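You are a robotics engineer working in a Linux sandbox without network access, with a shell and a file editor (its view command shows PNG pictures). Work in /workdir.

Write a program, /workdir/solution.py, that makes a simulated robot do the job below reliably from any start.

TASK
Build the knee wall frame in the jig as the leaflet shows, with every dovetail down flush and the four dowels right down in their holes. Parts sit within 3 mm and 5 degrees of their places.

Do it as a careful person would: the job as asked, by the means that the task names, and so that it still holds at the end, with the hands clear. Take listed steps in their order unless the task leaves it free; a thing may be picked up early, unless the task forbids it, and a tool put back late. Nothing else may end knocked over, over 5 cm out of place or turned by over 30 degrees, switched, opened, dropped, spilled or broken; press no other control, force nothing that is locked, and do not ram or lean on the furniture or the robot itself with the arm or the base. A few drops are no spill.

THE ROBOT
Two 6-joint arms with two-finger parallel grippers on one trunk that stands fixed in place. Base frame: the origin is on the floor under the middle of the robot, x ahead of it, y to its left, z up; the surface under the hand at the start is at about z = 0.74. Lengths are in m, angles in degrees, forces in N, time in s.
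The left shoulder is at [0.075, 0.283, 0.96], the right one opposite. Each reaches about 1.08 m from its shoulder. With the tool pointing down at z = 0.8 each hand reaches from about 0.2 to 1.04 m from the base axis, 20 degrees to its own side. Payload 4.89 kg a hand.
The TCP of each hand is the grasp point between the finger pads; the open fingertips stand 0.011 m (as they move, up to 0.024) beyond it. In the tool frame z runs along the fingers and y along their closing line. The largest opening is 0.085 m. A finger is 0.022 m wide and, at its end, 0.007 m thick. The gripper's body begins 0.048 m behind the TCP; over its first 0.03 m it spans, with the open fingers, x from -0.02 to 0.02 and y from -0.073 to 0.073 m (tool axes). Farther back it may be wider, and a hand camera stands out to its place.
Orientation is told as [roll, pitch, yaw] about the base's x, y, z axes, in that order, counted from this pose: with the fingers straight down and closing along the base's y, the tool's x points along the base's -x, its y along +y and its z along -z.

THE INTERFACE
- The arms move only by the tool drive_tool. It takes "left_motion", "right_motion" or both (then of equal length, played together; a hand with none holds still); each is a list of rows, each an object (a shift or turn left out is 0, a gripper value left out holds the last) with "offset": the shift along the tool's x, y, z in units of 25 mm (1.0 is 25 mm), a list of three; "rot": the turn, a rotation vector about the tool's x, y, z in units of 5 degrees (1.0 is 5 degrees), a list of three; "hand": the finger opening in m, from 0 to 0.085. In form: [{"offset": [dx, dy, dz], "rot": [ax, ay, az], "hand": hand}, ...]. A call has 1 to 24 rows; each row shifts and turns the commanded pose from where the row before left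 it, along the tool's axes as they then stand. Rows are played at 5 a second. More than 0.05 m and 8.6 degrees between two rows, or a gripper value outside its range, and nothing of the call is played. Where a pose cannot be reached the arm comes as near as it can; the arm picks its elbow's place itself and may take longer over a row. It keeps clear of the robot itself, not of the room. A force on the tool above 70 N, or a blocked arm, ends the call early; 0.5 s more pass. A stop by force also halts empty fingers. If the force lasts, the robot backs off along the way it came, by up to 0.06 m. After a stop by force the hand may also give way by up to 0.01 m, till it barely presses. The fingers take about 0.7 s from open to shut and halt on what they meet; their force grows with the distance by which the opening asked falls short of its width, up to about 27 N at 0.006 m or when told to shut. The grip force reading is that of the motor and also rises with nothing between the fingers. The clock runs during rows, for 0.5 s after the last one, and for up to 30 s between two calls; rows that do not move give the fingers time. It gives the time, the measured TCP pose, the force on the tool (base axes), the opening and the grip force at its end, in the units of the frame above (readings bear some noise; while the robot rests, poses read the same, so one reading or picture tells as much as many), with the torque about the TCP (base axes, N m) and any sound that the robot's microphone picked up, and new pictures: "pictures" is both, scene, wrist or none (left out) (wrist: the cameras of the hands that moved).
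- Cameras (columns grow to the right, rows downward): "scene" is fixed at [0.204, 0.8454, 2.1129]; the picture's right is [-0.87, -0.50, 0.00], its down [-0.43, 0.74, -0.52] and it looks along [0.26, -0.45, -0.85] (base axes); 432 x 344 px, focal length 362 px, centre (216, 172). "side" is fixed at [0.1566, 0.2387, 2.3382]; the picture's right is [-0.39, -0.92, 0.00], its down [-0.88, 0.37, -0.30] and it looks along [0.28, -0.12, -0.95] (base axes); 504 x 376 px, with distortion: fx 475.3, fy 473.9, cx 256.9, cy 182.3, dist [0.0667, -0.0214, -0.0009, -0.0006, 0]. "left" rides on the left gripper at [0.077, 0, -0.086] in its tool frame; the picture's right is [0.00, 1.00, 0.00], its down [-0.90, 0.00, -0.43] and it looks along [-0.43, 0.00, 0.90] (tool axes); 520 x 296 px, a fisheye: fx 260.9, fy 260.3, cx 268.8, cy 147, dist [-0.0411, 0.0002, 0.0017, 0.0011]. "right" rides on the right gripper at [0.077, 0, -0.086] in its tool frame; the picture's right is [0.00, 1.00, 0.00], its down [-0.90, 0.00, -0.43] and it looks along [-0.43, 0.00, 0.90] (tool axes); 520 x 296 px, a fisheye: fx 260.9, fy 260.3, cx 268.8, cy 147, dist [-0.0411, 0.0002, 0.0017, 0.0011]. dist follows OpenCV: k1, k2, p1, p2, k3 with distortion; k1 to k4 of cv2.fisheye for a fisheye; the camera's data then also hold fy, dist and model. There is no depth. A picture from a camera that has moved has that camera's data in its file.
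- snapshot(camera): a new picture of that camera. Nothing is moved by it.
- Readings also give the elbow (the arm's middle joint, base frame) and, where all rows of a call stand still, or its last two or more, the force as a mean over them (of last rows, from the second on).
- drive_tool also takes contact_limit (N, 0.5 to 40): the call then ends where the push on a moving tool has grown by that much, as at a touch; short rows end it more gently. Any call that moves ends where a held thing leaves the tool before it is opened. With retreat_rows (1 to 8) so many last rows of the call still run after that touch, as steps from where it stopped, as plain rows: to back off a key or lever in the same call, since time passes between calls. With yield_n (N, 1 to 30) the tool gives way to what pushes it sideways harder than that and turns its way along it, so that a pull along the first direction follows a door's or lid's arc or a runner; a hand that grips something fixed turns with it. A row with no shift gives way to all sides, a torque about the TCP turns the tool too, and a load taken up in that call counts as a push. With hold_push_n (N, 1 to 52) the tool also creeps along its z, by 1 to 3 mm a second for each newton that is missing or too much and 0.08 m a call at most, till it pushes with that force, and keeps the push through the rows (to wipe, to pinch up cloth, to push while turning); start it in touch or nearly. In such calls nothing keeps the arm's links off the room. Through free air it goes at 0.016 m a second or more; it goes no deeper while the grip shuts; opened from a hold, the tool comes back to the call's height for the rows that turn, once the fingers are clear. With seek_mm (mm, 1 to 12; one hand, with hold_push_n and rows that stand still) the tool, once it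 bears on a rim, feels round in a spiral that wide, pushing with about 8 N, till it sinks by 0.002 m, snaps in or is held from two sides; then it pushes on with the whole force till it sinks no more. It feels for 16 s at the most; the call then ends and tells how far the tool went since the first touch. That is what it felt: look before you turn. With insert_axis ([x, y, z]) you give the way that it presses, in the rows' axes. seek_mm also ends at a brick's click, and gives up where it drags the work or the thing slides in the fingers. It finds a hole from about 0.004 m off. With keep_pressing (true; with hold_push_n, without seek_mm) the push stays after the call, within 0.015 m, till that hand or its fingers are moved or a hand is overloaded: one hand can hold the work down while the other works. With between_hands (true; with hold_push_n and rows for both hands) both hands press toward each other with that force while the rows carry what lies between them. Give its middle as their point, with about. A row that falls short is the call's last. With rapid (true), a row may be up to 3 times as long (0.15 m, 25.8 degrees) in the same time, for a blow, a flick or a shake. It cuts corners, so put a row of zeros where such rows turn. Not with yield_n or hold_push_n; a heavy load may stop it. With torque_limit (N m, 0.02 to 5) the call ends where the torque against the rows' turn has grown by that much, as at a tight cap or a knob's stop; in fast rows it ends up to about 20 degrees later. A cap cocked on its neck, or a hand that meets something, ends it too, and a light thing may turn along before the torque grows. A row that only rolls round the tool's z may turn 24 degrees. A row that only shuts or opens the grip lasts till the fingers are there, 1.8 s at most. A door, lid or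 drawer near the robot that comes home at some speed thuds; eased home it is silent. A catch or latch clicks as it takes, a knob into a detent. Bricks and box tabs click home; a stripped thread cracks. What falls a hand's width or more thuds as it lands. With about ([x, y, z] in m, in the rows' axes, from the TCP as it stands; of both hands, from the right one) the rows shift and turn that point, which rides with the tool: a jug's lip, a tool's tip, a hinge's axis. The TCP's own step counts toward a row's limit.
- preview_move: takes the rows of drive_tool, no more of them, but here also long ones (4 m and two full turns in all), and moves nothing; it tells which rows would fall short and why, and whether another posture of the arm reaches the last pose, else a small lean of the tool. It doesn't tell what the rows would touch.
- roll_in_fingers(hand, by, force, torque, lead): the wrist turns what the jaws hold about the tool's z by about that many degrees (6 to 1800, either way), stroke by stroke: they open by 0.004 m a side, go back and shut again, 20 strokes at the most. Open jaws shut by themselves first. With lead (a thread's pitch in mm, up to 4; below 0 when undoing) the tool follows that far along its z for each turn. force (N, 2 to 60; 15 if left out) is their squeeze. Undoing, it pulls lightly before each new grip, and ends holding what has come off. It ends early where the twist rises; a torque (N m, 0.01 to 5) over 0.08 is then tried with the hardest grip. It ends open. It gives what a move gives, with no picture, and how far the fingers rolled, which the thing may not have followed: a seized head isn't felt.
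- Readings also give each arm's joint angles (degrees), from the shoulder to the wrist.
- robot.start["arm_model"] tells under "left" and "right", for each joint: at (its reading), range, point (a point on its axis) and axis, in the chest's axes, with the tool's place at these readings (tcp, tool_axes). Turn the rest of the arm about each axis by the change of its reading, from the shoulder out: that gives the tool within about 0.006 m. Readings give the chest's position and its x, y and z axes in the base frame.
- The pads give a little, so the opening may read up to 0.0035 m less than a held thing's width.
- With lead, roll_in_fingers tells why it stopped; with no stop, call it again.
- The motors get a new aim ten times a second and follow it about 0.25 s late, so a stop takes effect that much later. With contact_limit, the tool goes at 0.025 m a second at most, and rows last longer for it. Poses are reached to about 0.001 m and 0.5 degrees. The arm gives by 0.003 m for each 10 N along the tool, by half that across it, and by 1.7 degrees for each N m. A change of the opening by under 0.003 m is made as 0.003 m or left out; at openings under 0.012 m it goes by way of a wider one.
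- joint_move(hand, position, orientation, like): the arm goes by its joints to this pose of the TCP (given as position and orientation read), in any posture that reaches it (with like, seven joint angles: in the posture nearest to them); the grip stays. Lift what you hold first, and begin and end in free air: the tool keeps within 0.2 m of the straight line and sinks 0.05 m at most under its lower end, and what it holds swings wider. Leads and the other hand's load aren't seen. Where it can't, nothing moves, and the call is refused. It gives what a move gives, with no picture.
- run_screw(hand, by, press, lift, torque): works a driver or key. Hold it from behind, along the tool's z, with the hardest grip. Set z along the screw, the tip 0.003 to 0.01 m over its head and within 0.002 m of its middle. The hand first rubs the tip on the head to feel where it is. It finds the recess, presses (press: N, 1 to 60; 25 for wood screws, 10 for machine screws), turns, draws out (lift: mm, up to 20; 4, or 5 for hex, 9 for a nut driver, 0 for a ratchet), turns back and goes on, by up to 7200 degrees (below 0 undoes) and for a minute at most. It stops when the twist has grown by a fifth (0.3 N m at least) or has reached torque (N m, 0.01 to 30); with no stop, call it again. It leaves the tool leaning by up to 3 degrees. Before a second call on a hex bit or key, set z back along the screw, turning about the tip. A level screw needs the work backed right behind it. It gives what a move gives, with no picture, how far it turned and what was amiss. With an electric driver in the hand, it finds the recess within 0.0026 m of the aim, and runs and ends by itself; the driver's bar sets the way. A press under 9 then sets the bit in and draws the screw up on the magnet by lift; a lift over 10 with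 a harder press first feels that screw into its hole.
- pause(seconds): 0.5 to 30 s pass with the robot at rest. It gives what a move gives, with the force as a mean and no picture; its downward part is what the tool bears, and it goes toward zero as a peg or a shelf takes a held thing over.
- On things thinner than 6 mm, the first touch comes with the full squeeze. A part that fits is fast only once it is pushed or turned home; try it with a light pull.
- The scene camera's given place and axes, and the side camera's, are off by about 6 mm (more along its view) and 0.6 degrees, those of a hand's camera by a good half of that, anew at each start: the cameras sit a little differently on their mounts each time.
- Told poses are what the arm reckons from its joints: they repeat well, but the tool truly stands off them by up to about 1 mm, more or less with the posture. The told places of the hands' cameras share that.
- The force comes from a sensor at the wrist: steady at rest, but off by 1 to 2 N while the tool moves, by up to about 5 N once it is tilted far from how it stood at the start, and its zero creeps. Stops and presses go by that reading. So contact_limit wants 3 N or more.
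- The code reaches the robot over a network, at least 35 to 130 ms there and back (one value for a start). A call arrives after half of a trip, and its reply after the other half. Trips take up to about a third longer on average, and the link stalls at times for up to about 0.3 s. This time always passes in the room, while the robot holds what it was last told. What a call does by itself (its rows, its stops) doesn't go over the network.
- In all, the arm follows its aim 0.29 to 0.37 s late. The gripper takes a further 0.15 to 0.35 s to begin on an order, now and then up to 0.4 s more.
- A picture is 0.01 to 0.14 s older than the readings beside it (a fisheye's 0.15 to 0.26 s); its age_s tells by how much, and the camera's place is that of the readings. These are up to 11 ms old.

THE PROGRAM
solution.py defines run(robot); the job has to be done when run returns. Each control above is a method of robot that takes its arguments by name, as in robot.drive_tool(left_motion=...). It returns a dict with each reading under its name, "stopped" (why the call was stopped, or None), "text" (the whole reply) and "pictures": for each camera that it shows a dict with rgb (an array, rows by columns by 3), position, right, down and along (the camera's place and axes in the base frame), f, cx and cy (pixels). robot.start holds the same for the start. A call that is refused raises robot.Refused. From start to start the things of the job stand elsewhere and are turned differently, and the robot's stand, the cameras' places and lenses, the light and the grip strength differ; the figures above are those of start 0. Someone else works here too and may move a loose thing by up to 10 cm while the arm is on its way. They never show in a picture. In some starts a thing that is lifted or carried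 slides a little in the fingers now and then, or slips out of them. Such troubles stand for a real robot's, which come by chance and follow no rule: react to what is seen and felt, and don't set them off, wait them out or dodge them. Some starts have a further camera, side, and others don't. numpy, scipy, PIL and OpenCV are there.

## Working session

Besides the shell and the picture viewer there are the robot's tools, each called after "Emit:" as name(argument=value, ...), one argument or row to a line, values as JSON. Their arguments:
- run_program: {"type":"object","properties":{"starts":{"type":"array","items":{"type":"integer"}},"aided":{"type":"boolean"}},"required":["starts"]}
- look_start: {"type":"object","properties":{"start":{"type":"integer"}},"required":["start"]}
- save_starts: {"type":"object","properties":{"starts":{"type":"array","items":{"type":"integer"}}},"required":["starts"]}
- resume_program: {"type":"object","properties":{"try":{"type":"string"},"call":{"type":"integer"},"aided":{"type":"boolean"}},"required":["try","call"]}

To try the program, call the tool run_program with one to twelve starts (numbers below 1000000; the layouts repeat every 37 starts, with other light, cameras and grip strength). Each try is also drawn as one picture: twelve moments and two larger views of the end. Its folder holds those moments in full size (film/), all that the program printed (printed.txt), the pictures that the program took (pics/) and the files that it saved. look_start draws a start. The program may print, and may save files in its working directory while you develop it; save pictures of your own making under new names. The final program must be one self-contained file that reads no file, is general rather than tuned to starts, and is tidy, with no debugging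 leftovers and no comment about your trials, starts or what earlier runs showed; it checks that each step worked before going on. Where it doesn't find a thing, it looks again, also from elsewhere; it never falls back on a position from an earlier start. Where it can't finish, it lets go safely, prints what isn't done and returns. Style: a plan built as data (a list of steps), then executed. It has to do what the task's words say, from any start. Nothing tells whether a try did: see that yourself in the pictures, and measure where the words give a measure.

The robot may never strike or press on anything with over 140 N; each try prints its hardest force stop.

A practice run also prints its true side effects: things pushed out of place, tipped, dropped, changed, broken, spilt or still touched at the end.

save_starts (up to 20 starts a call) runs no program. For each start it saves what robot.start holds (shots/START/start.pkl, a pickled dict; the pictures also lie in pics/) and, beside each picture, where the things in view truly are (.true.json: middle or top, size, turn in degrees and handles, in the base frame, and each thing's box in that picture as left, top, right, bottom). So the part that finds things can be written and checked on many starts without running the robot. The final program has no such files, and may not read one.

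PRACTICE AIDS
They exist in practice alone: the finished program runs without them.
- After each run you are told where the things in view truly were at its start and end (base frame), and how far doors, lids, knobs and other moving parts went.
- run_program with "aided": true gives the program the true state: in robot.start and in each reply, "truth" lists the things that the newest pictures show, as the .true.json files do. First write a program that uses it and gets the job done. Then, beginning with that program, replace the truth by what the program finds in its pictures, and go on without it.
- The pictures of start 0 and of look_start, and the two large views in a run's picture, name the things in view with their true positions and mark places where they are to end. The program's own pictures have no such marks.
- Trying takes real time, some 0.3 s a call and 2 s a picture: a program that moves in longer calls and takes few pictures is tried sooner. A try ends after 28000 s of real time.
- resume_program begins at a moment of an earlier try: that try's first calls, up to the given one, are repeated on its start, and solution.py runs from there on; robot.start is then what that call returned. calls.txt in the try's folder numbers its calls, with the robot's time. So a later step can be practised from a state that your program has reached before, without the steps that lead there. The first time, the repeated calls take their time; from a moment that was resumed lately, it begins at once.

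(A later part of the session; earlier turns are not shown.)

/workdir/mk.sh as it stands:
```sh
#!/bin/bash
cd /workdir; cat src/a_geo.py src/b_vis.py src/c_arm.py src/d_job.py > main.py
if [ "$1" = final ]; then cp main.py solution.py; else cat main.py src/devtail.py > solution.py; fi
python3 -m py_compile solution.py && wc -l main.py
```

```bash
cd /workdir && cat src/d_job.py; cat tmp/t3.py
```

```text
# ---------------------------------------------------------------- the job

@dataclass(eq=False)
class Route:
    """How to bring a part to its place: the arm, its pose at the grasp, and the part's two poses."""
    cost: float
    arm: Arm
    part: Thing
    start: np.ndarray
    grasp: np.ndarray
    grip: np.ndarray
    seat: np.ndarray


def backed_off(tool, distance):
    return tool @ pose(z=-distance)


class Builder:
    def __init__(self, robot, plan):
        reply = dict(robot.start)
        self.arms = [Arm(robot, name, reply) for name in ("right", "left")]
        self.todo, self.done = list(plan), []
        self.jig, self.leaflet, self.loose, self.carrying = None, None, [], None

    # Finding things

    def use(self, arm):
        for other in self.arms:
            if other is not arm:
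                other.park()
        return arm

    def sweep(self, arm):
        """Pictures of the jig and of the arm's own side of the table."""
        side, middle = arm.side, 0.05 + 0.45 * arm.side
        stations = [(0.55, 0.05 + 0.1 * side, 1.24, 0, 20), (0.72, middle - 0.16 * side, 1.2, 0, 0),
                    (0.72, middle + 0.1 * side, 1.2, 0, 5), (0.65, middle - 0.05 * side, 1.15, 0, 20),
                    (0.45, middle + 0.18 * side, 1.22, 0, 15), (0.42, middle - 0.1 * side, 1.22, 0, 20),
                    (0.62, middle - 0.05 * side, 1.15, 90 * side, 15)]
        views = [self.use(arm).look_from(*station) for station in stations]
        arm.camera.grey = table_grey(views)
        return views

    def study_jig(self, arm):
        """Close pictures of the stops from opposite sides, which show up the camera's mounting error."""
        views = []
        for x, yaws in ((-0.181, (90, -90)), (0.181, (-90, 90))):
            middle = apply(self.jig.pose, (x, 0.19 * arm.side, 0))
            views += [arm.look_from(middle[0], middle[1] - 0.077 * np.sign(yaw), 1.0, yaw, 5) for yaw in yaws]
        return views

    def survey(self):
        views = []
        for arm in self.arms:
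            views += self.sweep(arm)
            self.jig = self.jig or find_jig(views)
            if self.jig:
                views += self.study_jig(arm)
        if not self.jig:
            raise Setback("the jig is not to be seen")
        fit(views, [self.jig], (12, 8, 8, 6, 4, 3, 2), calibrate=True)
        self.take_stock(views)
        timbers = [part for part in self.loose if isinstance(part.shape, Timber)]
        fit(views, [self.jig] + timbers, (4, 3, 2, 2, 2), calibrate=True)
        if min(self.jig.support) < 0.6:
            self.jig = None
            raise Setback("the jig does not look as it should")

    def take_stock(self, views):
        grid = Grid((0.72, 0.03), (0.5, 0.87))
        wanted = [step.shape for step in self.todo if isinstance(step.shape, Timber)]
        timbers = find_timbers(views, grid, TABLE + HEIGHT, wanted)
        self.loose = timbers + find_racked_dowels(views, grid, timbers)
        self.leaflet = find_leaflet(views, self.jig)

    def search(self):
        self.take_stock([view for arm in self.arms for view in self.sweep(arm)])

    # Choosing a way

    def seat(self, step):
        rise = DOWEL_LENGTH - HOLE_DEPTH if step.shape is DOWEL else 0
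        return self.jig.pose @ pose(step.x, step.y, rise, yaw=step.yaw)

    def carry_height(self, shape):
        """The height of a carried part's top at which it clears all that stands in the jig."""
        return FRAME_TOP + shape.height + (0.04 if shape is DOWEL else 0.022)

    def clears_leaflet(self, tool):
        return not LEAFLET.contains(apply(inverse(self.leaflet.pose) @ tool, HAND_POINTS), 0.012)

    def round_leaflet(self, tool, shape):
        """A waypoint, if one is needed, from which the hand and the part can swing clear of the leaflet."""
        front = apply(self.leaflet.pose, [(0, k * LEAFLET.half_width, 0) for k in (1, -1)])[:, 0].min()
        overhang = tool[0, 3] + max(shape.length / 2, 0.1) - front
        return [pose(x=-overhang) @ tool] if overhang > 0.01 and shape is not DOWEL else []

    def route(self, part, step):
        """The most upright grasp with which one arm can both take the part and set it."""
        shape, options = step.shape, []
        turns, rolls = (shape.symmetries, (0,)) if shape is DOWEL else ((0,), (0, 10, -10, 18, -18))
        for arm, turn, flip, tilt, roll in product(self.arms, turns, (0, 180), range(-20, 51, 10), rolls):
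            start, grip = part.pose @ pose(yaw=turn), inverse(pose(yaw=flip) @ shape.grasp(tilt))
            grasp = start @ inverse(grip) @ pose(roll=roll)
            stretch = np.linalg.norm(grasp[:2, 3] - arm.pivots[0, :2])
            cost = abs(tilt) + 6 * abs(roll) + 20 * stretch + abs(wrap(heading(grasp) + 180)) / 40
            options.append((cost, arm, start, grasp, grip))
        for cost, arm, start, grasp, grip in sorted(options, key=lambda option: option[0]):
            lift = self.carry_height(shape) - part.pose[2, 3]
            if np.linalg.norm(backed_off(grasp, 0.14)[:3, 3] - arm.pivots[0]) > 1.0 or not self.clears_leaflet(grasp):
                continue
            if not arm.reaches(raised(grasp, 0.02), self.lifted(arm, grasp, lift), backed_off(grasp, LOOK_BACK)):
                continue
            seats = [self.seat(step) @ pose(yaw=turn) for turn in shape.symmetries]
            for seat in sorted(seats, key=lambda seat: abs(wrap(heading(seat @ inverse(grip)) + 180))):
                tool = seat @ inverse(grip)
                if self.clears_leaflet(tool) and arm.reaches(raised(tool, 0.09), tool, backed_off(tool, LOOK_BACK)):
                    haul = np.linalg.norm(seat[:2, 3] - part.pose[:2, 3])
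                    swing = abs(wrap(heading(seat) - heading(start)))
                    return Route(cost + 20 * haul + swing / 30, arm, part, start, grasp, grip, seat)
        return None

    @staticmethod
    def lifted(arm, grasp, lift):
        """Straight above the grasp, or as little nearer to the robot as its reach demands."""
        inward = unit((arm.pivots[0] - grasp[:3, 3]) * (1, 1, 0))
        goals = [pose(*inward * nearer) @ raised(grasp, lift) for nearer in (0, 0.015, 0.03)]
        return next((goal for goal in goals if arm.reaches(goal)), goals[-1])

    def choose(self, step):
        """The part for this step, such that its twin can still be set as well."""
        parts = [part for part in self.loose if part.shape.name == step.shape.name]
        twins = [other for other in self.todo if other is not step and other.shape is step.shape]
        routes = [route for route in (self.route(part, step) for part in parts) if route]
        if not routes:
            raise Setback(f"no {step.shape.name} is in sight and in reach")
        if len(parts) == 2 and len(twins) == 1:
            for route in routes:
                rest = self.route(parts[route.part is parts[0]], twins[0])
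                route.cost += rest.cost if rest else 1000
        return min(routes, key=lambda route: route.cost)

    # Handling a part

    def fetch(self, step):
        route = self.choose(step)
        arm, part, shape = self.use(route.arm), route.part, step.shape
        arm.rise()
        above = backed_off(route.grasp, LOOK_BACK)
        arm.move(*self.round_leaflet(above, shape), above, opening=shape.opening)
        part.pose = route.start
        fit([arm.look()], [part], (8, 6, 4, 3, 2, 2))
        if part.support[0] < 0.7 or part.support[1] < (0.3 if shape is DOWEL else 0.7):
            self.loose.remove(part)
            raise Setback(f"the {shape.name} is no longer where it was")
        route.grasp = part.pose @ inverse(route.start) @ route.grasp
        arm.settle(backed_off(route.grasp, 0.045))
        if arm.feel(route.grasp, 8, stride=0.005):
            arm.move(backed_off(arm.tool, 0.05))
            raise Setback(f"the fingers met something on the way to the {shape.name}")
        arm.set_fingers(0)
        self.carrying = route
        self.check_hold()
        if shape is DOWEL:
            route.grip = centred(inverse(arm.tool) @ part.pose)
        else:
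            self.measure_grip()
        arm.move(raised(route.grasp, 0.03), stride=0.01)
        self.check_hold()
        arm.move(self.lifted(arm, route.grasp, self.carry_height(shape) - part.pose[2, 3]), stride=0.02)
        self.check_hold()

    def check_hold(self):
        route = self.carrying
        if abs(route.arm.reading("finger_gap") - route.part.shape.width) > 0.004:
            raise Setback(f"the {route.part.shape.name} is not in the fingers")

    def measure_grip(self):
        """Finds how the part sits in the fingers, and returns the picture."""
        route = self.carrying
        view = route.arm.look()
        self.check_hold()
        shape = DOWEL if route.part.shape.name == DOWEL.name else route.part.shape
        held = Thing(shape, view.tool @ route.grip, (0.003, 0.0005, 0.003, 0.3, 3, 0.3))
        fit([view], [held], (6, 4, 3, 2, 2), held=True)
        if min(held.support) < 0.6:
            scan([view], held, slipped_poses(view.tool, route.grip), 0.0012, held=True)
            fit([view], [held], (6, 4, 3, 2, 2), held=True)
        if min(held.support) < 0.4:
            raise Setback(f"the {shape.name} cannot be made out in the fingers")
        route.grip = centred(inverse(view.tool) @ held.pose)
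        return view

    def holding_at(self, matrix):
        return matrix @ inverse(self.carrying.grip)

    def carry(self, step):
        """Brings the part over its place, first away from the leaflet if it lay beside it."""
        route = self.carrying
        goal = raised(route.seat, self.carry_height(step.shape) - route.seat[2, 3])
        if step.shape is DOWEL:
            goal = goal @ pose(*-0.025 * unit(inverse(route.grip)[:3, 0] * (1, 1, 0)))
        tool = route.arm.tool
        detour = self.round_leaflet(tool, step.shape) if np.linalg.norm((tool @ route.grip - goal)[:2, 3]) > 0.05 else []
        route.arm.move(*detour, self.holding_at(goal), stride=0.03)
        self.check_hold()

    def insert(self, step):
        route, shape = self.carrying, step.shape
        arm, view = route.arm, self.measure_grip()
        if shape is DOWEL:
            hole = Thing(HOLE, raised(route.seat, HOLE_DEPTH - DOWEL_LENGTH), (0.003, 0.003) + (1e-5,) * 4)
            fit([view], [hole], (5, 3, 2, 2))
            if min(hole.support) > 0.6:
                route.seat = raised(hole.pose, DOWEL_LENGTH - HOLE_DEPTH)
        travel = {DOWEL: HOLE_DEPTH, PLATE: 0.025}.get(shape, HEIGHT)
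        arm.settle(self.holding_at(raised(route.seat, travel + 0.005)))
        arm.feel(self.holding_at(raised(route.seat, -0.004)), shape.push)
        self.measure_grip()
        if not self.is_seated(shape, arm.tool @ route.grip, route.seat):
            arm.move(raised(arm.tool, self.carry_height(shape) - (arm.tool @ route.grip)[2, 3]), stride=0.01)
            raise Setback(f"the {shape.name} did not go right down")

    @staticmethod
    def is_seated(shape, matrix, seat):
        ends = np.array([(k * shape.length / 2, 0, 0) for k in (1, -1)])
        error = np.abs(apply(matrix, ends) - apply(seat, ends)).max(axis=0)
        return error[:2].max() < 0.004 and error[2] < 0.003

    def release(self):
        route, self.carrying = self.carrying, None
        route.part.pose = route.arm.tool @ route.grip
        route.arm.set_fingers(route.part.shape.opening)
        route.arm.move(backed_off(route.arm.tool, 0.04), backed_off(route.arm.tool, LOOK_BACK), stride=0.02)
        return route

    def set_part(self, step):
        if not self.carrying:
            self.fetch(step)
        self.carry(step)
        self.insert(step)
        route = self.release()
        shape = SET_DOWEL if step.shape is DOWEL else step.shape
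        seen = Thing(shape, route.seat, (0.001, 0.001, 0.005, 0.3, 1, 0.5))
        fit([route.arm.look()], [seen], (4, 3, 2, 2))
        self.loose.remove(route.part)

    def recover(self):
        route = self.carrying
        if route and abs(route.arm.reading("finger_gap") - route.part.shape.width) > 0.004:
            self.carrying = None
            self.loose.remove(route.part)
            route.arm.set_fingers(route.part.shape.opening)
        if self.jig and not self.carrying:
            self.search()

    def attempt(self, action, *arguments):
        for _ in range(ATTEMPTS):
            try:
                action(*arguments)
                return True
            except Setback as setback:
                print(f"Setback: {setback}.")
            try:
                self.recover()
            except Setback as setback:
                print(f"Setback while recovering: {setback}.")
        return False

    def build(self):
        if self.attempt(self.survey):
            while self.todo and self.attempt(self.set_part, self.todo[0]):
                self.done.append(self.todo.pop(0))
        if self.carrying:
            self.release()
        for arm in self.arms:
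            arm.park()


def centred(grip):
    """The pads centre a held thing and square it up; it keeps its shift along them and its tilt."""
    across, up = np.array([0, np.sign(grip[1, 1]), 0]), unit(grip[:3, 2] * (1, 0, 1))
    return compose(np.c_[np.cross(across, up), across, up], grip[:3, 3] * (1, 0, 1))


def run(robot):
    builder = Builder(robot, build_plan())
    builder.build()
    for step in builder.todo:
        print(f"Not done: {step}.")
    if not builder.todo:
        print("The frame is built and dowelled.")
import sys,pickle,time
sys.path.insert(0,'/workdir/tmp')
exec(open('/workdir/main.py').read())
from lay import truth
class R: pass
Arm.park=lambda s:0
NM={s.name.split()[-1] if s is NOGGING else s.name:s for s in TIMBERS}
rng=np.random.default_rng(int(sys.argv[1]))
for s in range(37):
    r=R(); r.start=pickle.load(open(f'/workdir/shots/{s}/start.pkl','rb')); b=Builder(r,build_plan()); T=truth(s)
    d=min([t['centre'] for t in T if 'dowel' in t['name']],key=lambda c:c[1]); b.jig=Thing(JIG,pose(d[0]-0.27,d[1]+0.198,FRAME_TOP))
    for t in T:
        if 'dowel' in t['name']: b.loose.append(Thing(RACKED_DOWEL,pose(*t['centre'][:2],0.81)))
        else: b.loose.append(Thing([v for k,v in NM.items() if k in t['name']][0],pose(*t['centre'][:2],0.803,yaw=t['yaw']+180*rng.integers(2))))
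    out=[]; t0=time.time()
    for arm in b.arms:
        arm.look_from=lambda x,y,z,yaw,tilt,arm=arm: arm.reaches(pose(x, y, z, pitch=tilt, yaw=yaw) @ FINGERS_DOWN @ pose(-0.077, 0, 0.086))
        arm.park=lambda:0
        table_grey=lambda v:0
        ok=b.sweep(arm)+b.study_jig(arm)
        if not all(ok): out.append(f'views {arm.name} {ok}')
    while b.todo:
        st=b.todo[0]
        try:
            ro=b.choose(st); b.loose.remove(ro.part)
            yaw,lean=yaw_and_lean(ro.grasp)
            if np.abs(lean).max()>1 or ro.cost>500: out.append(f'{st.shape.name[:4]}:{ro.arm.name[0]} y{wrap(yaw):.0f} l{lean[0]:.0f},{lean[1]:.0f}'+(' TWIN' if ro.cost>500 else ''))
        except Setback as e: out.append('FAIL '+str(st))
        b.todo.pop(0)
    print(s,round(time.time()-t0),' | '.join(out))
```

```bash
cd /workdir && sed -i 's|    for t in T:|    b.leaflet=Thing(LEAFLET, b.jig.pose@pose(0.30,0.22,TABLE-FRAME_TOP))\n    for t in T:|' tmp/t3.py && ./mk.sh && time python3 tmp/t3.py 0
```

```text
1047 main.py
0 3 dowe:l y0 l0,-10
1 1 
2 8 dowe:r y0 l0,-20 | dowe:r y0 l0,-10
3 6 dowe:r y0 l0,-10 | dowe:r y0 l0,-10 | dowe:r y0 l0,-20 | dowe:r y0 l0,-10
4 2 dowe:r y0 l0,-10
5 8 wall:r y-4 l-0,-10 | dowe:r y0 l0,-10 | dowe:r y0 l0,-10 | dowe:r y-130 l-0,30 | dowe:r y0 l0,-10
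6 6 nogg:r y-141 l7,50 | dowe:r y0 l0,-10 | dowe:r y0 l0,-10 | dowe:r y0 l0,-20 | dowe:r y0 l0,-10
7 3 dowe:l y0 l0,-10
8 8 nogg:r y-13 l0,-10 | dowe:r y0 l0,-10 | dowe:l y0 l0,-10 | dowe:r y0 l0,-10
9 1 
10 2 dowe:r y0 l0,-10
11 2 
12 3 dowe:l y0 l0,-10
13 7 dowe:r y0 l0,-20 | dowe:r y0 l0,-10
14 9 nogg:r y136 l-7,50 | dowe:r y0 l0,-10 | dowe:r y0 l0,-10 | dowe:l y0 l0,-10 | dowe:r y0 l0,-10
15 11 wall:r y-1 l-0,10 | nogg:r y35 l-0,-10 | jack:l y85 l-10,-0 | dowe:r y0 l0,-10 | dowe:r y0 l0,-10 | dowe:r y-130 l-0,30 | dowe:r y0 l0,-10
16 2 
17 2 dowe:r y0 l0,-10
18 5 dowe:r y0 l0,-10 | dowe:l y0 l0,-10 | dowe:l y0 l0,-10 | FAIL dowel at (-0.188, +0.161) in the jig
19 10 wall:r y-5 l0,-10 | nogg:r y30 l0,-10 | dowe:r y0 l0,-10 | dowe:r y0 l0,-10 | dowe:r y-130 l-0,30 | dowe:r y0 l0,-10
20 2 dowe:r y0 l0,-10
21 8 nogg:r y69 l-0,-20 | dowe:r y0 l0,-20 | dowe:r y0 l0,-10
22 3 nogg:r y-102 l0,40 | dowe:r y0 l0,-10
23 3 dowe:l y0 l0,-10
24 1 
25 3 dowe:r y0 l0,-10
26 3 dowe:l y0 l0,-10
27 8 jack:l y67 l-0,-10 | dowe:l y0 l0,-10 | dowe:r y0 l0,-10 | dowe:l y0 l0,-10 | dowe:r y0 l0,-10
28 3 nogg:r y-24 l-0,-10 | dowe:r y0 l0,-10
29 10 nogg:r y70 l0,-20 | dowe:r y0 l0,-10 | dowe:r y0 l0,-10 | dowe:l y0 l0,-10 | dowe:r y0 l0,-10
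30 8 dowe:r y0 l0,-10 | dowe:l y0 l0,-10 | dowe:r y0 l0,-10
31 5 nogg:r y-3 l-0,-10 | dowe:r y0 l0,-10 | dowe:r y0 l0,-10 | dowe:l y0 l0,-10 | FAIL dowel at (-0.188, +0.161) in the jig
32 9 dowe:l y0 l0,-10 | dowe:r y0 l0,-10 | dowe:l y0 l0,-10 | dowe:r y0 l0,-10
33 1 
34 2 dowe:r y0 l0,-10
35 1 
36 3 nogg:r y153 l-0,30 | dowe:r y0 l0,-10
real	2m52.627s
user	2m52.594s
sys	0m0.112s
```

Emit:
run_program(
  starts=[0,3,6],
  aided=true,
)

```text
start 0: the program ran to its end; ended at 971 s after 453 calls; force stops 0; side effects: none; picture: runs/007_start0/film.png
truly, at the start (base frame, m): wall plate middle [0.565, 0.362, 0.772], turned -180.0 degrees; wall plate middle [0.556, -0.24, 0.772], turned 0.0 degrees; end stud middle [0.52, 0.513, 0.772], turned 0.0 degrees; end stud middle [0.551, -0.316, 0.772], turned -177.0 degrees; jamb stud middle [0.596, 0.436, 0.772], turned 5.0 degrees; jamb stud middle [0.527, -0.411, 0.772], turned 1.0 degrees; hatch rail middle [0.435, 0.631, 0.772], turned 177.0 degrees; hatch rail middle [0.609, -0.555, 0.772], turned 131.0 degrees; dovetailed nogging middle [0.779, 0.635, 0.771], turned 76.0 degrees; dovetailed nogging middle [0.889, -0.348, 0.771], turned -179.0 degrees; jack stud middle [0.635, 0.605, 0.771], turned -174.0 degrees; jack stud middle [0.375, -0.528, 0.771], turned -130.0 degrees; locating dowel middle [0.845, -0.013, 0.777], turned -90.0 degrees; locating dowel middle [0.845, -0.058, 0.777], turned -90.0 degrees; locating dowel middle [0.845, -0.103, 0.777], turned -90.0 degrees; locating dowel middle [0.845, -0.148, 0.777], turned -90.0 degrees
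truly, at the end (base frame, m): wall plate middle [0.756, 0.05, 0.784], turned 90.0 degrees; wall plate middle [0.394, 0.05, 0.784], turned -90.0 degrees; end stud middle [0.574, 0.271, 0.784], turned 0.0 degrees; end stud middle [0.575, -0.171, 0.784], turned -180.0 degrees; jamb stud middle [0.575, 0.151, 0.784], turned 0.0 degrees; jamb stud middle [0.575, -0.051, 0.784], turned -180.0 degrees; hatch rail middle [0.663, 0.051, 0.784], turned 90.0 degrees; hatch rail middle [0.566, -0.586, 0.759], turned 136.0 degrees; dovetailed nogging middle [0.575, 0.211, 0.783], turned 90.0 degrees; dovetailed nogging middle [0.575, -0.112, 0.783], turned -90.0 degrees; jack stud middle [0.635, 0.605, 0.771], turned -174.0 degrees; jack stud middle [0.375, -0.528, 0.771], turned -130.0 degrees; locating dowel middle [0.845, -0.013, 0.777], turned -90.0 degrees; locating dowel middle [0.845, -0.058, 0.777], turned -90.0 degrees; locating dowel middle [0.845, -0.103, 0.777], turned -90.0 degrees; locating dowel middle [0.845, -0.148, 0.777], turned -90.0 degrees
Setback: the right arm was stopped: stopped in row 5 (right hand): the held thing left the tool; the commanded pose is now the measured one.
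Setback: no hatch rail is in sight and in reach.
Setback: no hatch rail is in sight and in reach.
Setback: no hatch rail is in sight and in reach.
Setback: no hatch rail is in sight and in reach.
Setback: no hatch rail is in sight and in reach.
Setback: no hatch rail is in sight and in reach.
Not done: hatch rail at (-0.088, +0.000) in the jig.
Not done: jack stud at (+0.135, +0.000) in the jig.
Not done: jack stud at (-0.135, +0.000) in the jig.
Not done: dowel at (-0.188, -0.161) in the jig.
Not done: dowel at (+0.188, -0.161) in the jig.
Not done: dowel at (+0.188, +0.161) in the jig.
Not done: dowel at (-0.188, +0.161) in the jig.

start 3: the program ran to its end; ended at 707 s after 322 calls; force stops 0; side effects: none; picture: runs/007_start3/film.png
truly, at the start (base frame, m): wall plate middle [0.658, 0.262, 0.772], turned -174.0 degrees; wall plate middle [0.723, -0.349, 0.772], turned -178.0 degrees; end stud middle [0.605, 0.432, 0.772], turned 0.0 degrees; end stud middle [0.608, -0.437, 0.772], turned -2.0 degrees; jamb stud middle [0.594, 0.349, 0.772], turned 2.0 degrees; jamb stud middle [0.66, -0.508, 0.772], turned 0.0 degrees; hatch rail middle [0.626, 0.524, 0.772], turned -176.0 degrees; hatch rail middle [0.621, -0.686, 0.772], turned -2.0 degrees; dovetailed nogging middle [0.826, 0.476, 0.771], turned -83.0 degrees; dovetailed nogging middle [0.488, -0.591, 0.771], turned -165.0 degrees; jack stud middle [0.902, 0.511, 0.771], turned -80.0 degrees; jack stud middle [0.684, -0.601, 0.771], turned -171.0 degrees; locating dowel middle [0.945, -0.113, 0.777], turned -90.0 degrees; locating dowel middle [0.945, -0.158, 0.777], turned -90.0 degrees; locating dowel middle [0.945, -0.203, 0.777], turned -90.0 degrees; locating dowel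 middle [0.945, -0.248, 0.777], turned -90.0 degrees
truly, at the end (base frame, m): wall plate middle [0.494, -0.05, 0.784], turned -90.0 degrees; wall plate middle [0.856, -0.05, 0.784], turned 90.0 degrees; end stud middle [0.675, 0.171, 0.784], turned 0.0 degrees; end stud middle [0.675, -0.271, 0.784], turned -180.0 degrees; jamb stud middle [0.675, 0.051, 0.784], turned 0.0 degrees; jamb stud middle [0.675, -0.151, 0.784], turned 180.0 degrees; hatch rail middle [0.587, -0.05, 0.784], turned -90.0 degrees; hatch rail middle [0.763, -0.05, 0.784], turned 90.0 degrees; dovetailed nogging middle [0.675, 0.112, 0.783], turned -90.0 degrees; dovetailed nogging middle [0.675, -0.211, 0.783], turned 90.0 degrees; jack stud middle [0.809, -0.05, 0.783], turned 0.0 degrees; jack stud middle [0.54, -0.05, 0.783], turned -180.0 degrees; locating dowel middle [0.945, -0.113, 0.777], turned -90.0 degrees; locating dowel middle [0.945, -0.158, 0.777], turned -90.0 degrees; locating dowel middle [0.945, -0.203, 0.777], turned -90.0 degrees; locating dowel middle [0.598, -0.21, 0.758], turned -88.0 degrees
Setback: the dowel did not go right down.
Setback: the dowel did not go right down.
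Setback: the dowel did not go right down.
Setback: the dowel did not go right down.
Setback: the dowel cannot be made out in the fingers.
Setback: the dowel cannot be made out in the fingers.
Not done: dowel at (-0.188, -0.161) in the jig.
Not done: dowel at (+0.188, -0.161) in the jig.
Not done: dowel at (+0.188, +0.161) in the jig.
Not done: dowel at (-0.188, +0.161) in the jig.

start 6: the program ran to its end; ended at 366 s after 174 calls; force stops 0; side effects: none; picture: runs/007_start6/film.png
truly, at the start (base frame, m): wall plate middle [0.697, 0.254, 0.772], turned -180.0 degrees; wall plate middle [0.677, -0.352, 0.772], turned 1.0 degrees; end stud middle [0.63, 0.42, 0.772], turned 0.0 degrees; end stud middle [0.598, -0.425, 0.772], turned -3.0 degrees; jamb stud middle [0.694, 0.34, 0.772], turned -8.0 degrees; jamb stud middle [0.631, -0.508, 0.772], turned 2.0 degrees; hatch rail middle [0.542, 0.483, 0.772], turned -176.0 degrees; hatch rail middle [0.695, -0.627, 0.772], turned 4.0 degrees; dovetailed nogging middle [0.76, 0.519, 0.771], turned 27.0 degrees; dovetailed nogging middle [1.096, -0.267, 0.771], turned 44.0 degrees; jack stud middle [0.893, 0.543, 0.771], turned -79.0 degrees; jack stud middle [0.508, -0.594, 0.771], turned 19.0 degrees; locating dowel middle [0.945, -0.113, 0.777], turned -90.0 degrees; locating dowel middle [0.945, -0.158, 0.777], turned -90.0 degrees; locating dowel middle [0.945, -0.203, 0.777], turned -90.0 degrees; locating dowel middle [0.945, -0.248, 0.777], turned -90.0 degrees
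truly, at the end (base frame, m): wall plate middle [0.852, -0.046, 0.819], turned 90.0 degrees; wall plate middle [0.693, -0.218, 0.771], turned 36.0 degrees; end stud middle [0.63, 0.42, 0.772], turned 0.0 degrees; end stud middle [0.598, -0.425, 0.772], turned -3.0 degrees; jamb stud middle [0.694, 0.34, 0.772], turned -8.0 degrees; jamb stud middle [0.631, -0.508, 0.772], turned 2.0 degrees; hatch rail middle [0.542, 0.483, 0.772], turned -176.0 degrees; hatch rail middle [0.695, -0.627, 0.772], turned 4.0 degrees; dovetailed nogging middle [0.76, 0.519, 0.771], turned 27.0 degrees; dovetailed nogging middle [1.096, -0.267, 0.771], turned 44.0 degrees; jack stud middle [0.893, 0.543, 0.771], turned -79.0 degrees; jack stud middle [0.508, -0.594, 0.771], turned 19.0 degrees; locating dowel middle [0.945, -0.113, 0.777], turned -90.0 degrees; locating dowel middle [0.946, -0.157, 0.777], turned -101.0 degrees; locating dowel middle [0.946, -0.202, 0.777], turned -102.0 degrees; locating dowel middle [0.945, -0.248, 0.777], turned -95.0 degrees
Setback: the right arm was stopped: stopped in row 5 (right hand): the held thing left the tool; the commanded pose is now the measured one.
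Setback: the right arm was stopped: stopped in row 8 (right hand): the held thing left the tool; the commanded pose is now the measured one.
Setback: the wall plate did not go right down.
Setback: the left arm does not get to its goal.
Setback: the left arm does not get to its goal.
Setback: the left arm does not get to its goal.
Not done: wall plate at (+0.181, +0.000) in the jig.
Not done: wall plate at (-0.181, +0.000) in the jig.
Not done: end stud at (+0.000, -0.221) in the jig.
Not done: end stud at (+0.000, +0.221) in the jig.
Not done: jamb stud at (+0.000, -0.101) in the jig.
Not done: jamb stud at (+0.000, +0.101) in the jig.
Not done: nogging at (+0.000, -0.161) in the jig.
Not done: nogging at (+0.000, +0.161) in the jig.
Not done: hatch rail at (+0.088, +0.000) in the jig.
Not done: hatch rail at (-0.088, +0.000) in the jig.
Not done: jack stud at (+0.135, +0.000) in the jig.
Not done: jack stud at (-0.135, +0.000) in the jig.
Not done: dowel at (-0.188, -0.161) in the jig.
Not done: dowel at (+0.188, -0.161) in the jig.
Not done: dowel at (+0.188, +0.161) in the jig.
Not done: dowel at (-0.188, +0.161) in the jig.
```

```bash
cd /workdir && cut -c1-210 runs/007_start6/log.txt | sed -n 36,140p
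```

```text
#36 l t75 n8 [788.5 600.1 1109.2] [0.2 4.7 0.2] F[-0.3 0.5 0.3] T[-0.05 -0.07 0.00] g85.3  
#37 pic left 
#38 l t78 n6 [692.8 450.0 1043.0] [0.1 20.2 0.0] F[-0.7 0.8 0.3] T[-0.07 -0.10 0.01] g85.3  
#39 pic left 
#40 l t81 n9 [502.4 679.8 1116.5] [-0.1 14.9 0.0] F[0.0 0.7 -0.6] T[-0.07 0.01 0.00] g85.3  
#41 pic left 
#42 l t85 n9 [462.4 399.8 1112.2] [0.3 19.9 -0.1] F[-0.6 0.8 -0.4] T[-0.07 -0.06 -0.01] g85.3  
#43 pic left 
#44 l t89 n14 [620.5 502.4 1047.2] [0.0 15.2 90.1] F[-0.1 0.3 -0.8] T[-0.09 -0.02 -0.01] g85.3  
#45 pic left 
#46 l t93 n12 [487.9 127.2 906.7] [0.0 4.9 90.2] F[0.0 1.0 0.1] T[-0.12 0.02 0.01] g85.3  
#47 pic left 
#48 l t96 n3 [488.9 126.7 929.9] [-0.1 5.0 90.2] F[-0.1 0.5 -0.6] T[-0.07 -0.01 -0.02] g85.3  
#49 l t101 n24 [488.8 141.4 908.5] [-0.1 5.1 -83.1] F[0.0 0.4 0.7] T[-0.06 -0.01 0.00] g85.3  
#50 l t102 n2 [489.2 142.1 908.0] [-0.1 5.1 -90.1] F[-0.2 -0.1 0.0] T[0.01 -0.04 0.01] g85.3  
#51 pic left 
#52 l t104 n3 [488.9 141.8 930.4] [-0.1 5.1 -90.0] F[0.5 0.3 -0.5] T[-0.04 0.07 -0.01] g85.3  
#53 l t107 n11 [850.8 140.3 907.2] [-0.2 5.1 -90.1] F[-0.6 1.1 -0.3] T[-0.16 -0.10 0.00] g85.3  
#54 pic left 
#55 l t110 n3 [850.7 140.5 929.4] [-0.1 5.1 -90.1] F[-0.3 0.5 0.2] T[-0.07 -0.04 -0.02] g85.3  
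#56 l t115 n24 [851.1 127.6 909.5] [0.1 5.1 82.7] F[0.1 0.1 -0.3] T[0.00 0.02 0.00] g85.3  
#57 l t116 n2 [851.4 126.2 908.0] [0.1 5.1 90.0] F[0.1 1.0 -0.5] T[-0.13 0.03 0.00] g85.3  
#58 pic left 
   calib [675.7 -50.0 815.0][0.0 -0.0 -0.1] [0.95 0.96] ['[2.67 -1.12 0.33 -0.13 -0.26 0.13]', '[1.23 1.77 -3.77 0.37 -0.26 -0.04]']
   stock wall [676.7 -353.0 803.0][-0.0 -0.0 1.0]; wall [698.9 254.0 803.0][-0.0 0.0 -179.8]; end s[631.6 420.2 803.0][0.0 0.0 179.8]; end s[597.7 -425.4 803.0][0.0 0.0 176.6]; jamb [630.9 -509.0 803.0][-0.0 -0
   calib [675.5 -50.1 815.0][-0.0 0.0 -0.1] [0.89 0.88] ['[2.94 -0.98 2.34 -0.06 -0.30 0.12]', '[0.47 1.73 -1.81 0.44 -0.15 -0.07]']
== wall plate at (+0.181, +0.000) in the jig
   route right cost 46 grip [-0.0 0.0 -12.0][180.0 0.0 180.0] grasp [676.7 -352.7 791.0][-0.0 -0.0 1.0] seat [856.5 -50.4 815.0][0.0 0.0 89.9]
#59 l t135 n3 [850.6 126.5 929.9] [0.1 5.1 89.9] F[-0.2 0.9 -0.6] T[-0.14 -0.01 -0.01] g85.3  
#60 l t140 n20 [348.4 618.9 1098.9] [0.1 -0.1 0.1] F[0.1 0.5 -0.1] T[-0.06 0.02 -0.02] g85.3  
#61 r t143 n13 [676.7 -352.9 931.6] [-0.3 0.0 1.2] F[-0.4 -0.5 0.2] T[0.08 -0.06 0.01] g49.3  
#62 pic right [('wall ', [0.677, -0.352, 0.772], 1.0, 0)]
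   fit  wall plate moved [0.08 0.20 0.00 0.00 -0.00 -0.05] sup [1.00 0.98] [676.7 -352.5 803.0][-0.0 -0.0 0.9] 
#63 r t146 n6 [677.4 -352.0 836.4] [0.2 -0.3 0.7] F[-0.4 0.0 -0.1] T[0.01 -0.05 0.02] g49.3  
#64 r t149 n11 [676.3 -353.7 790.8] [-0.3 0.1 0.7] F[0.1 -0.2 0.1] T[0.05 0.02 0.03] g49.3 {'contact_limit': 8} 
#65 r t150 n2 [676.1 -353.4 790.6] [-0.1 0.3 0.7] F[-0.3 0.2 0.2] T[0.00 -0.20 0.08] g38.1  
#66 pic right [('wall ', [0.677, -0.353, 0.772], 1.0, 0)]
   fit held wall plate moved [0.58 0.42 0.48 0.01 -0.26 0.08] sup [0.99 0.93] [676.7 -352.9 803.1][-0.1 0.0 0.9] tool [-0.6 0.4 -12.5][-180.0 0.3 179.9]
#67 r t153 n5 [676.8 -352.9 821.1] [0.3 0.1 1.2] F[-0.4 -0.6 -5.1] T[0.09 -0.06 -0.01] g38.1  
#68 r t155 n5 [676.5 -352.0 888.4] [0.0 -0.4 0.7] F[-0.2 -0.5 -0.5] T[0.09 -0.02 -0.01] g0.0  stopped in row 5 (right hand): the held thing left the tool; the commanded pose is now the measured one
!! Setback: the right arm was stopped: stopped in row 5 (right hand): the held thing left the tool; the commanded pose is now the measured one.
#69 r t156 n2 [676.6 -351.8 888.3] [0.1 -0.3 0.7] F[0.1 -0.5 -0.5] T[0.08 0.00 -0.01] g48.4  
#70 r t158 n4 [675.8 -351.8 930.0] [0.1 -0.3 0.7] F[-0.2 -0.5 -0.1] T[0.07 -0.03 -0.01] g48.4  
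#71 r t161 n11 [592.8 -50.2 1132.7] [-0.1 19.9 0.0] F[-0.3 -0.4 0.5] T[0.09 -0.07 -0.02] g85.3  
#72 pic right 
#73 r t164 n8 [797.4 -239.9 1114.2] [0.1 0.0 0.1] F[-0.6 0.1 0.1] T[-0.01 -0.08 0.01] g85.3  
#74 pic right 
#75 r t167 n8 [788.6 -500.2 1107.7] [-0.1 4.6 0.1] F[-0.2 0.0 0.1] T[0.00 -0.03 0.00] g85.3  
#76 pic right 
#77 r t170 n6 [693.3 -349.4 1043.6] [-0.1 20.3 -0.2] F[0.5 -0.5 0.0] T[0.09 0.04 -0.01] g85.3  
#78 pic right [('wall ', [0.675, -0.359, 0.772], -1.0, 0)]
#79 r t174 n9 [501.5 -580.0 1116.2] [0.2 15.0 -0.2] F[-0.2 0.4 0.2] T[-0.03 -0.03 0.01] g85.3  
#80 pic right [('jack ', [0.508, -0.594, 0.771], 19.0, 0)]
#81 r t177 n9 [462.0 -299.5 1112.8] [-0.2 19.7 -0.1] F[-0.7 0.0 0.2] T[0.03 -0.12 0.01] g85.3  
#82 pic right 
#83 r t182 n14 [620.8 -401.7 1046.7] [-0.1 15.2 -89.9] F[-1.0 -0.2 -0.3] T[0.04 -0.14 -0.05] g85.3  
#84 pic right [('end s', [0.598, -0.425, 0.772], -3.0, 0)]
#85 r t186 n14 [349.7 -619.6 1100.3] [-0.2 0.0 0.2] F[0.1 0.1 -0.6] T[0.00 0.02 0.01] g85.3  
#86 l t190 n15 [592.0 150.5 1132.6] [0.0 19.9 -0.1] F[-0.3 1.7 -0.2] T[-0.19 -0.02 0.04] g85.3  
#87 pic left 
#88 l t193 n8 [796.6 339.8 1114.0] [0.1 0.1 -0.1] F[0.4 0.6 -0.3] T[-0.09 0.06 -0.01] g85.3  
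#89 pic left 
#90 l t196 n8 [789.0 598.9 1107.7] [0.2 5.0 0.0] F[0.1 0.0 0.0] T[0.00 0.00 -0.01] g85.3  
#91 pic left 
#92 l t199 n6 [693.1 449.6 1043.2] [-0.3 20.0 0.0] F[-0.5 1.6 0.1] T[-0.17 -0.07 0.05] g85.3  
#93 pic left 
#94 l t203 n9 [502.2 680.8 1117.9] [0.0 15.2 0.1] F[-0.5 0.7 0.5] T[-0.09 -0.10 -0.01] g85.3  
#95 pic left 
#96 l t206 n9 [461.7 399.6 1112.5] [0.3 19.7 -0.1] F[-0.4 1.1 0.2] T[-0.12 -0.07 0.00] g85.3  
#97 pic left 
#98 l t210 n14 [619.9 501.4 1046.3] [0.3 15.1 89.8] F[0.3 -0.1 -0.6] T[-0.01 0.04 -0.03] g85.3  
#99 pic left 
   stock wall [674.9 -359.2 803.0][-0.0 -0.0 -1.5]; wall [698.4 254.0 803.0][0.0 0.0 -179.8]; end s[631.3 420.3 803.0][0.0 0.0 179.9]; end s[597.7 -424.9 803.0][0.0 0.0 176.6]; jamb [630.8 -508.5 803.0][-0.0 0.
== wall plate at (+0.181, +0.000) in the jig
   route right cost 46 grip [-0.0 0.0 -12.0][180.0 0.0 180.0] grasp [674.9 -359.2 791.0][-0.0 -0.0 -1.5] seat [856.5 -50.4 815.0][0.0 0.0 89.9]
#100 l t223 n14 [349.3 618.4 1099.7] [0.1 -0.1 0.3] F[0.9 -0.2 -0.5] T[0.04 0.13 -0.01] g85.3  
#101 r t227 n13 [675.2 -359.9 931.5] [0.0 0.3 -1.8] F[-0.1 -0.1 -0.3] T[0.01 -0.02 0.01] g49.3  
#102 pic right [('wall ', [0.675, -0.359, 0.772], -1.0, 0)]
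   fit  wall plate moved [0.07 0.23 0.00 0.00 -0.00 -0.07] sup [1.00 0.98] [675.0 -359.0 803.0][-0.0 -0.0 -1.6] 
#103 r t229 n6 [675.5 -359.4 836.4] [-0.1 -0.1 -1.4] F[0.0 -0.1 0.2] T[0.02 0.00 0.01] g49.3  
#104 r t232 n11 [673.9 -359.4 791.5] [-0.1 -0.1 -1.4] F[-0.2 0.1 0.0] T[-0.01 -0.02 0.01] g49.3 {'contact_limit': 8} 
#105 r t235 n2 [674.0 -359.2 791.5] [-0.2 -0.1 -1.4] F[-0.3 -0.3 -0.3] T[0.03 -0.26 0.00] g38.1  
#106 pic right [('wall ', [0.675, -0.359, 0.772], -1.0, 0)]
   fit held wall plate moved [1.25 0.31 -0.52 0.00 0.17 -0.12] sup [0.99 0.93] [675.2 -358.9 803.0][-0.2 0.1 -1.5] tool [-1.2 0.3 -11.5][-180.0 -0.2 -179.9]
#107 r t238 n4 [675.6 -359.8 821.5] [0.2 -0.1 -1.8] F[1.2 -1.8 1.2] T[-0.06 0.06 0.06] g38.1  
#108 r t240 n5 [675.2 -358.9 887.2] [0.4 0.1 -1.4] F[0.0 -0.1 -5.4] T[0.03 -0.01 -0.01] g38.1  
#109 r t242 n14 [783.6 -175.1 886.4] [-0.1 0.2 52.7] F[0.1 -0.6 -0.2] T[0.12 -0.02 0.02] g0.0  stopped in row 8 (right hand): the held thing left the tool; the commanded pose is now the measured one
!! Setback: the right arm was stopped: stopped in row 8 (right hand): the held thing left the tool; the commanded pose is now the measured one.
#110 r t244 n2 [783.5 -175.4 886.4] [-0.1 0.2 52.7] F[-0.4 -0.5 0.2] T[0.07 -0.07 0.01] g48.4  
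#111 r t245 n4 [783.3 -175.4 930.0] [-0.1 0.2 52.7] F[0.0 0.0 -0.6] T[0.02 -0.01 -0.02] g48.4  
#112 r t248 n9 [592.7 -49.6 1132.5] [-0.1 19.8 0.0] F[-0.3 -0.7 0.3] T[0.13 -0.06 -0.04] g85.3  
#113 pic right 
#114 r t251 n8 [797.0 -239.7 1113.6] [-0.1 0.4 0.0] F[-0.5 0.1 -0.3] T[-0.02 -0.07 0.01] g85.3  
#115 pic right 
#116 r t254 n8 [789.0 -500.7 1107.3] [0.2 4.7 0.2] F[-0.4 0.3 -0.3] T[-0.04 -0.04 0.01] g85.3  
#117 pic right 
#118 r t257 n6 [694.0 -349.6 1043.1] [0.0 20.0 -0.3] F[-0.2 -0.6 0.1] T[0.10 -0.05 -0.03] g85.3  
#119 pic right 
#120 r t260 n9 [502.2 -580.6 1117.2] [0.0 15.2 0.1] F[-0.3 -0.3 -0.1] T[0.06 -0.04 -0.01] g85.3  
#121 pic right [('jack ', [0.508, -0.594, 0.771], 19.0, 0)]
#122 r t264 n9 [462.4 -299.5 1112.7] [-0.1 19.8 -0.1] F[-0.8 -0.8 0.4] T[0.13 -0.13 -0.03] g85.3  
#123 pic right 
#124 r t268 n14 [620.3 -401.4 1046.0] [0.0 15.1 -90.1] F[-1.0 0.3 0.1] T[-0.03 -0.14 -0.05] g85.3  
#125 pic right [('end s', [0.598, -0.425, 0.772], -3.0, 0)]
#126 r t273 n14 [350.6 -620.9 1101.4] [0.1 0.3 0.0] F[0.1 0.3 -0.1] T[-0.04 0.02 0.00] g85.3  
```

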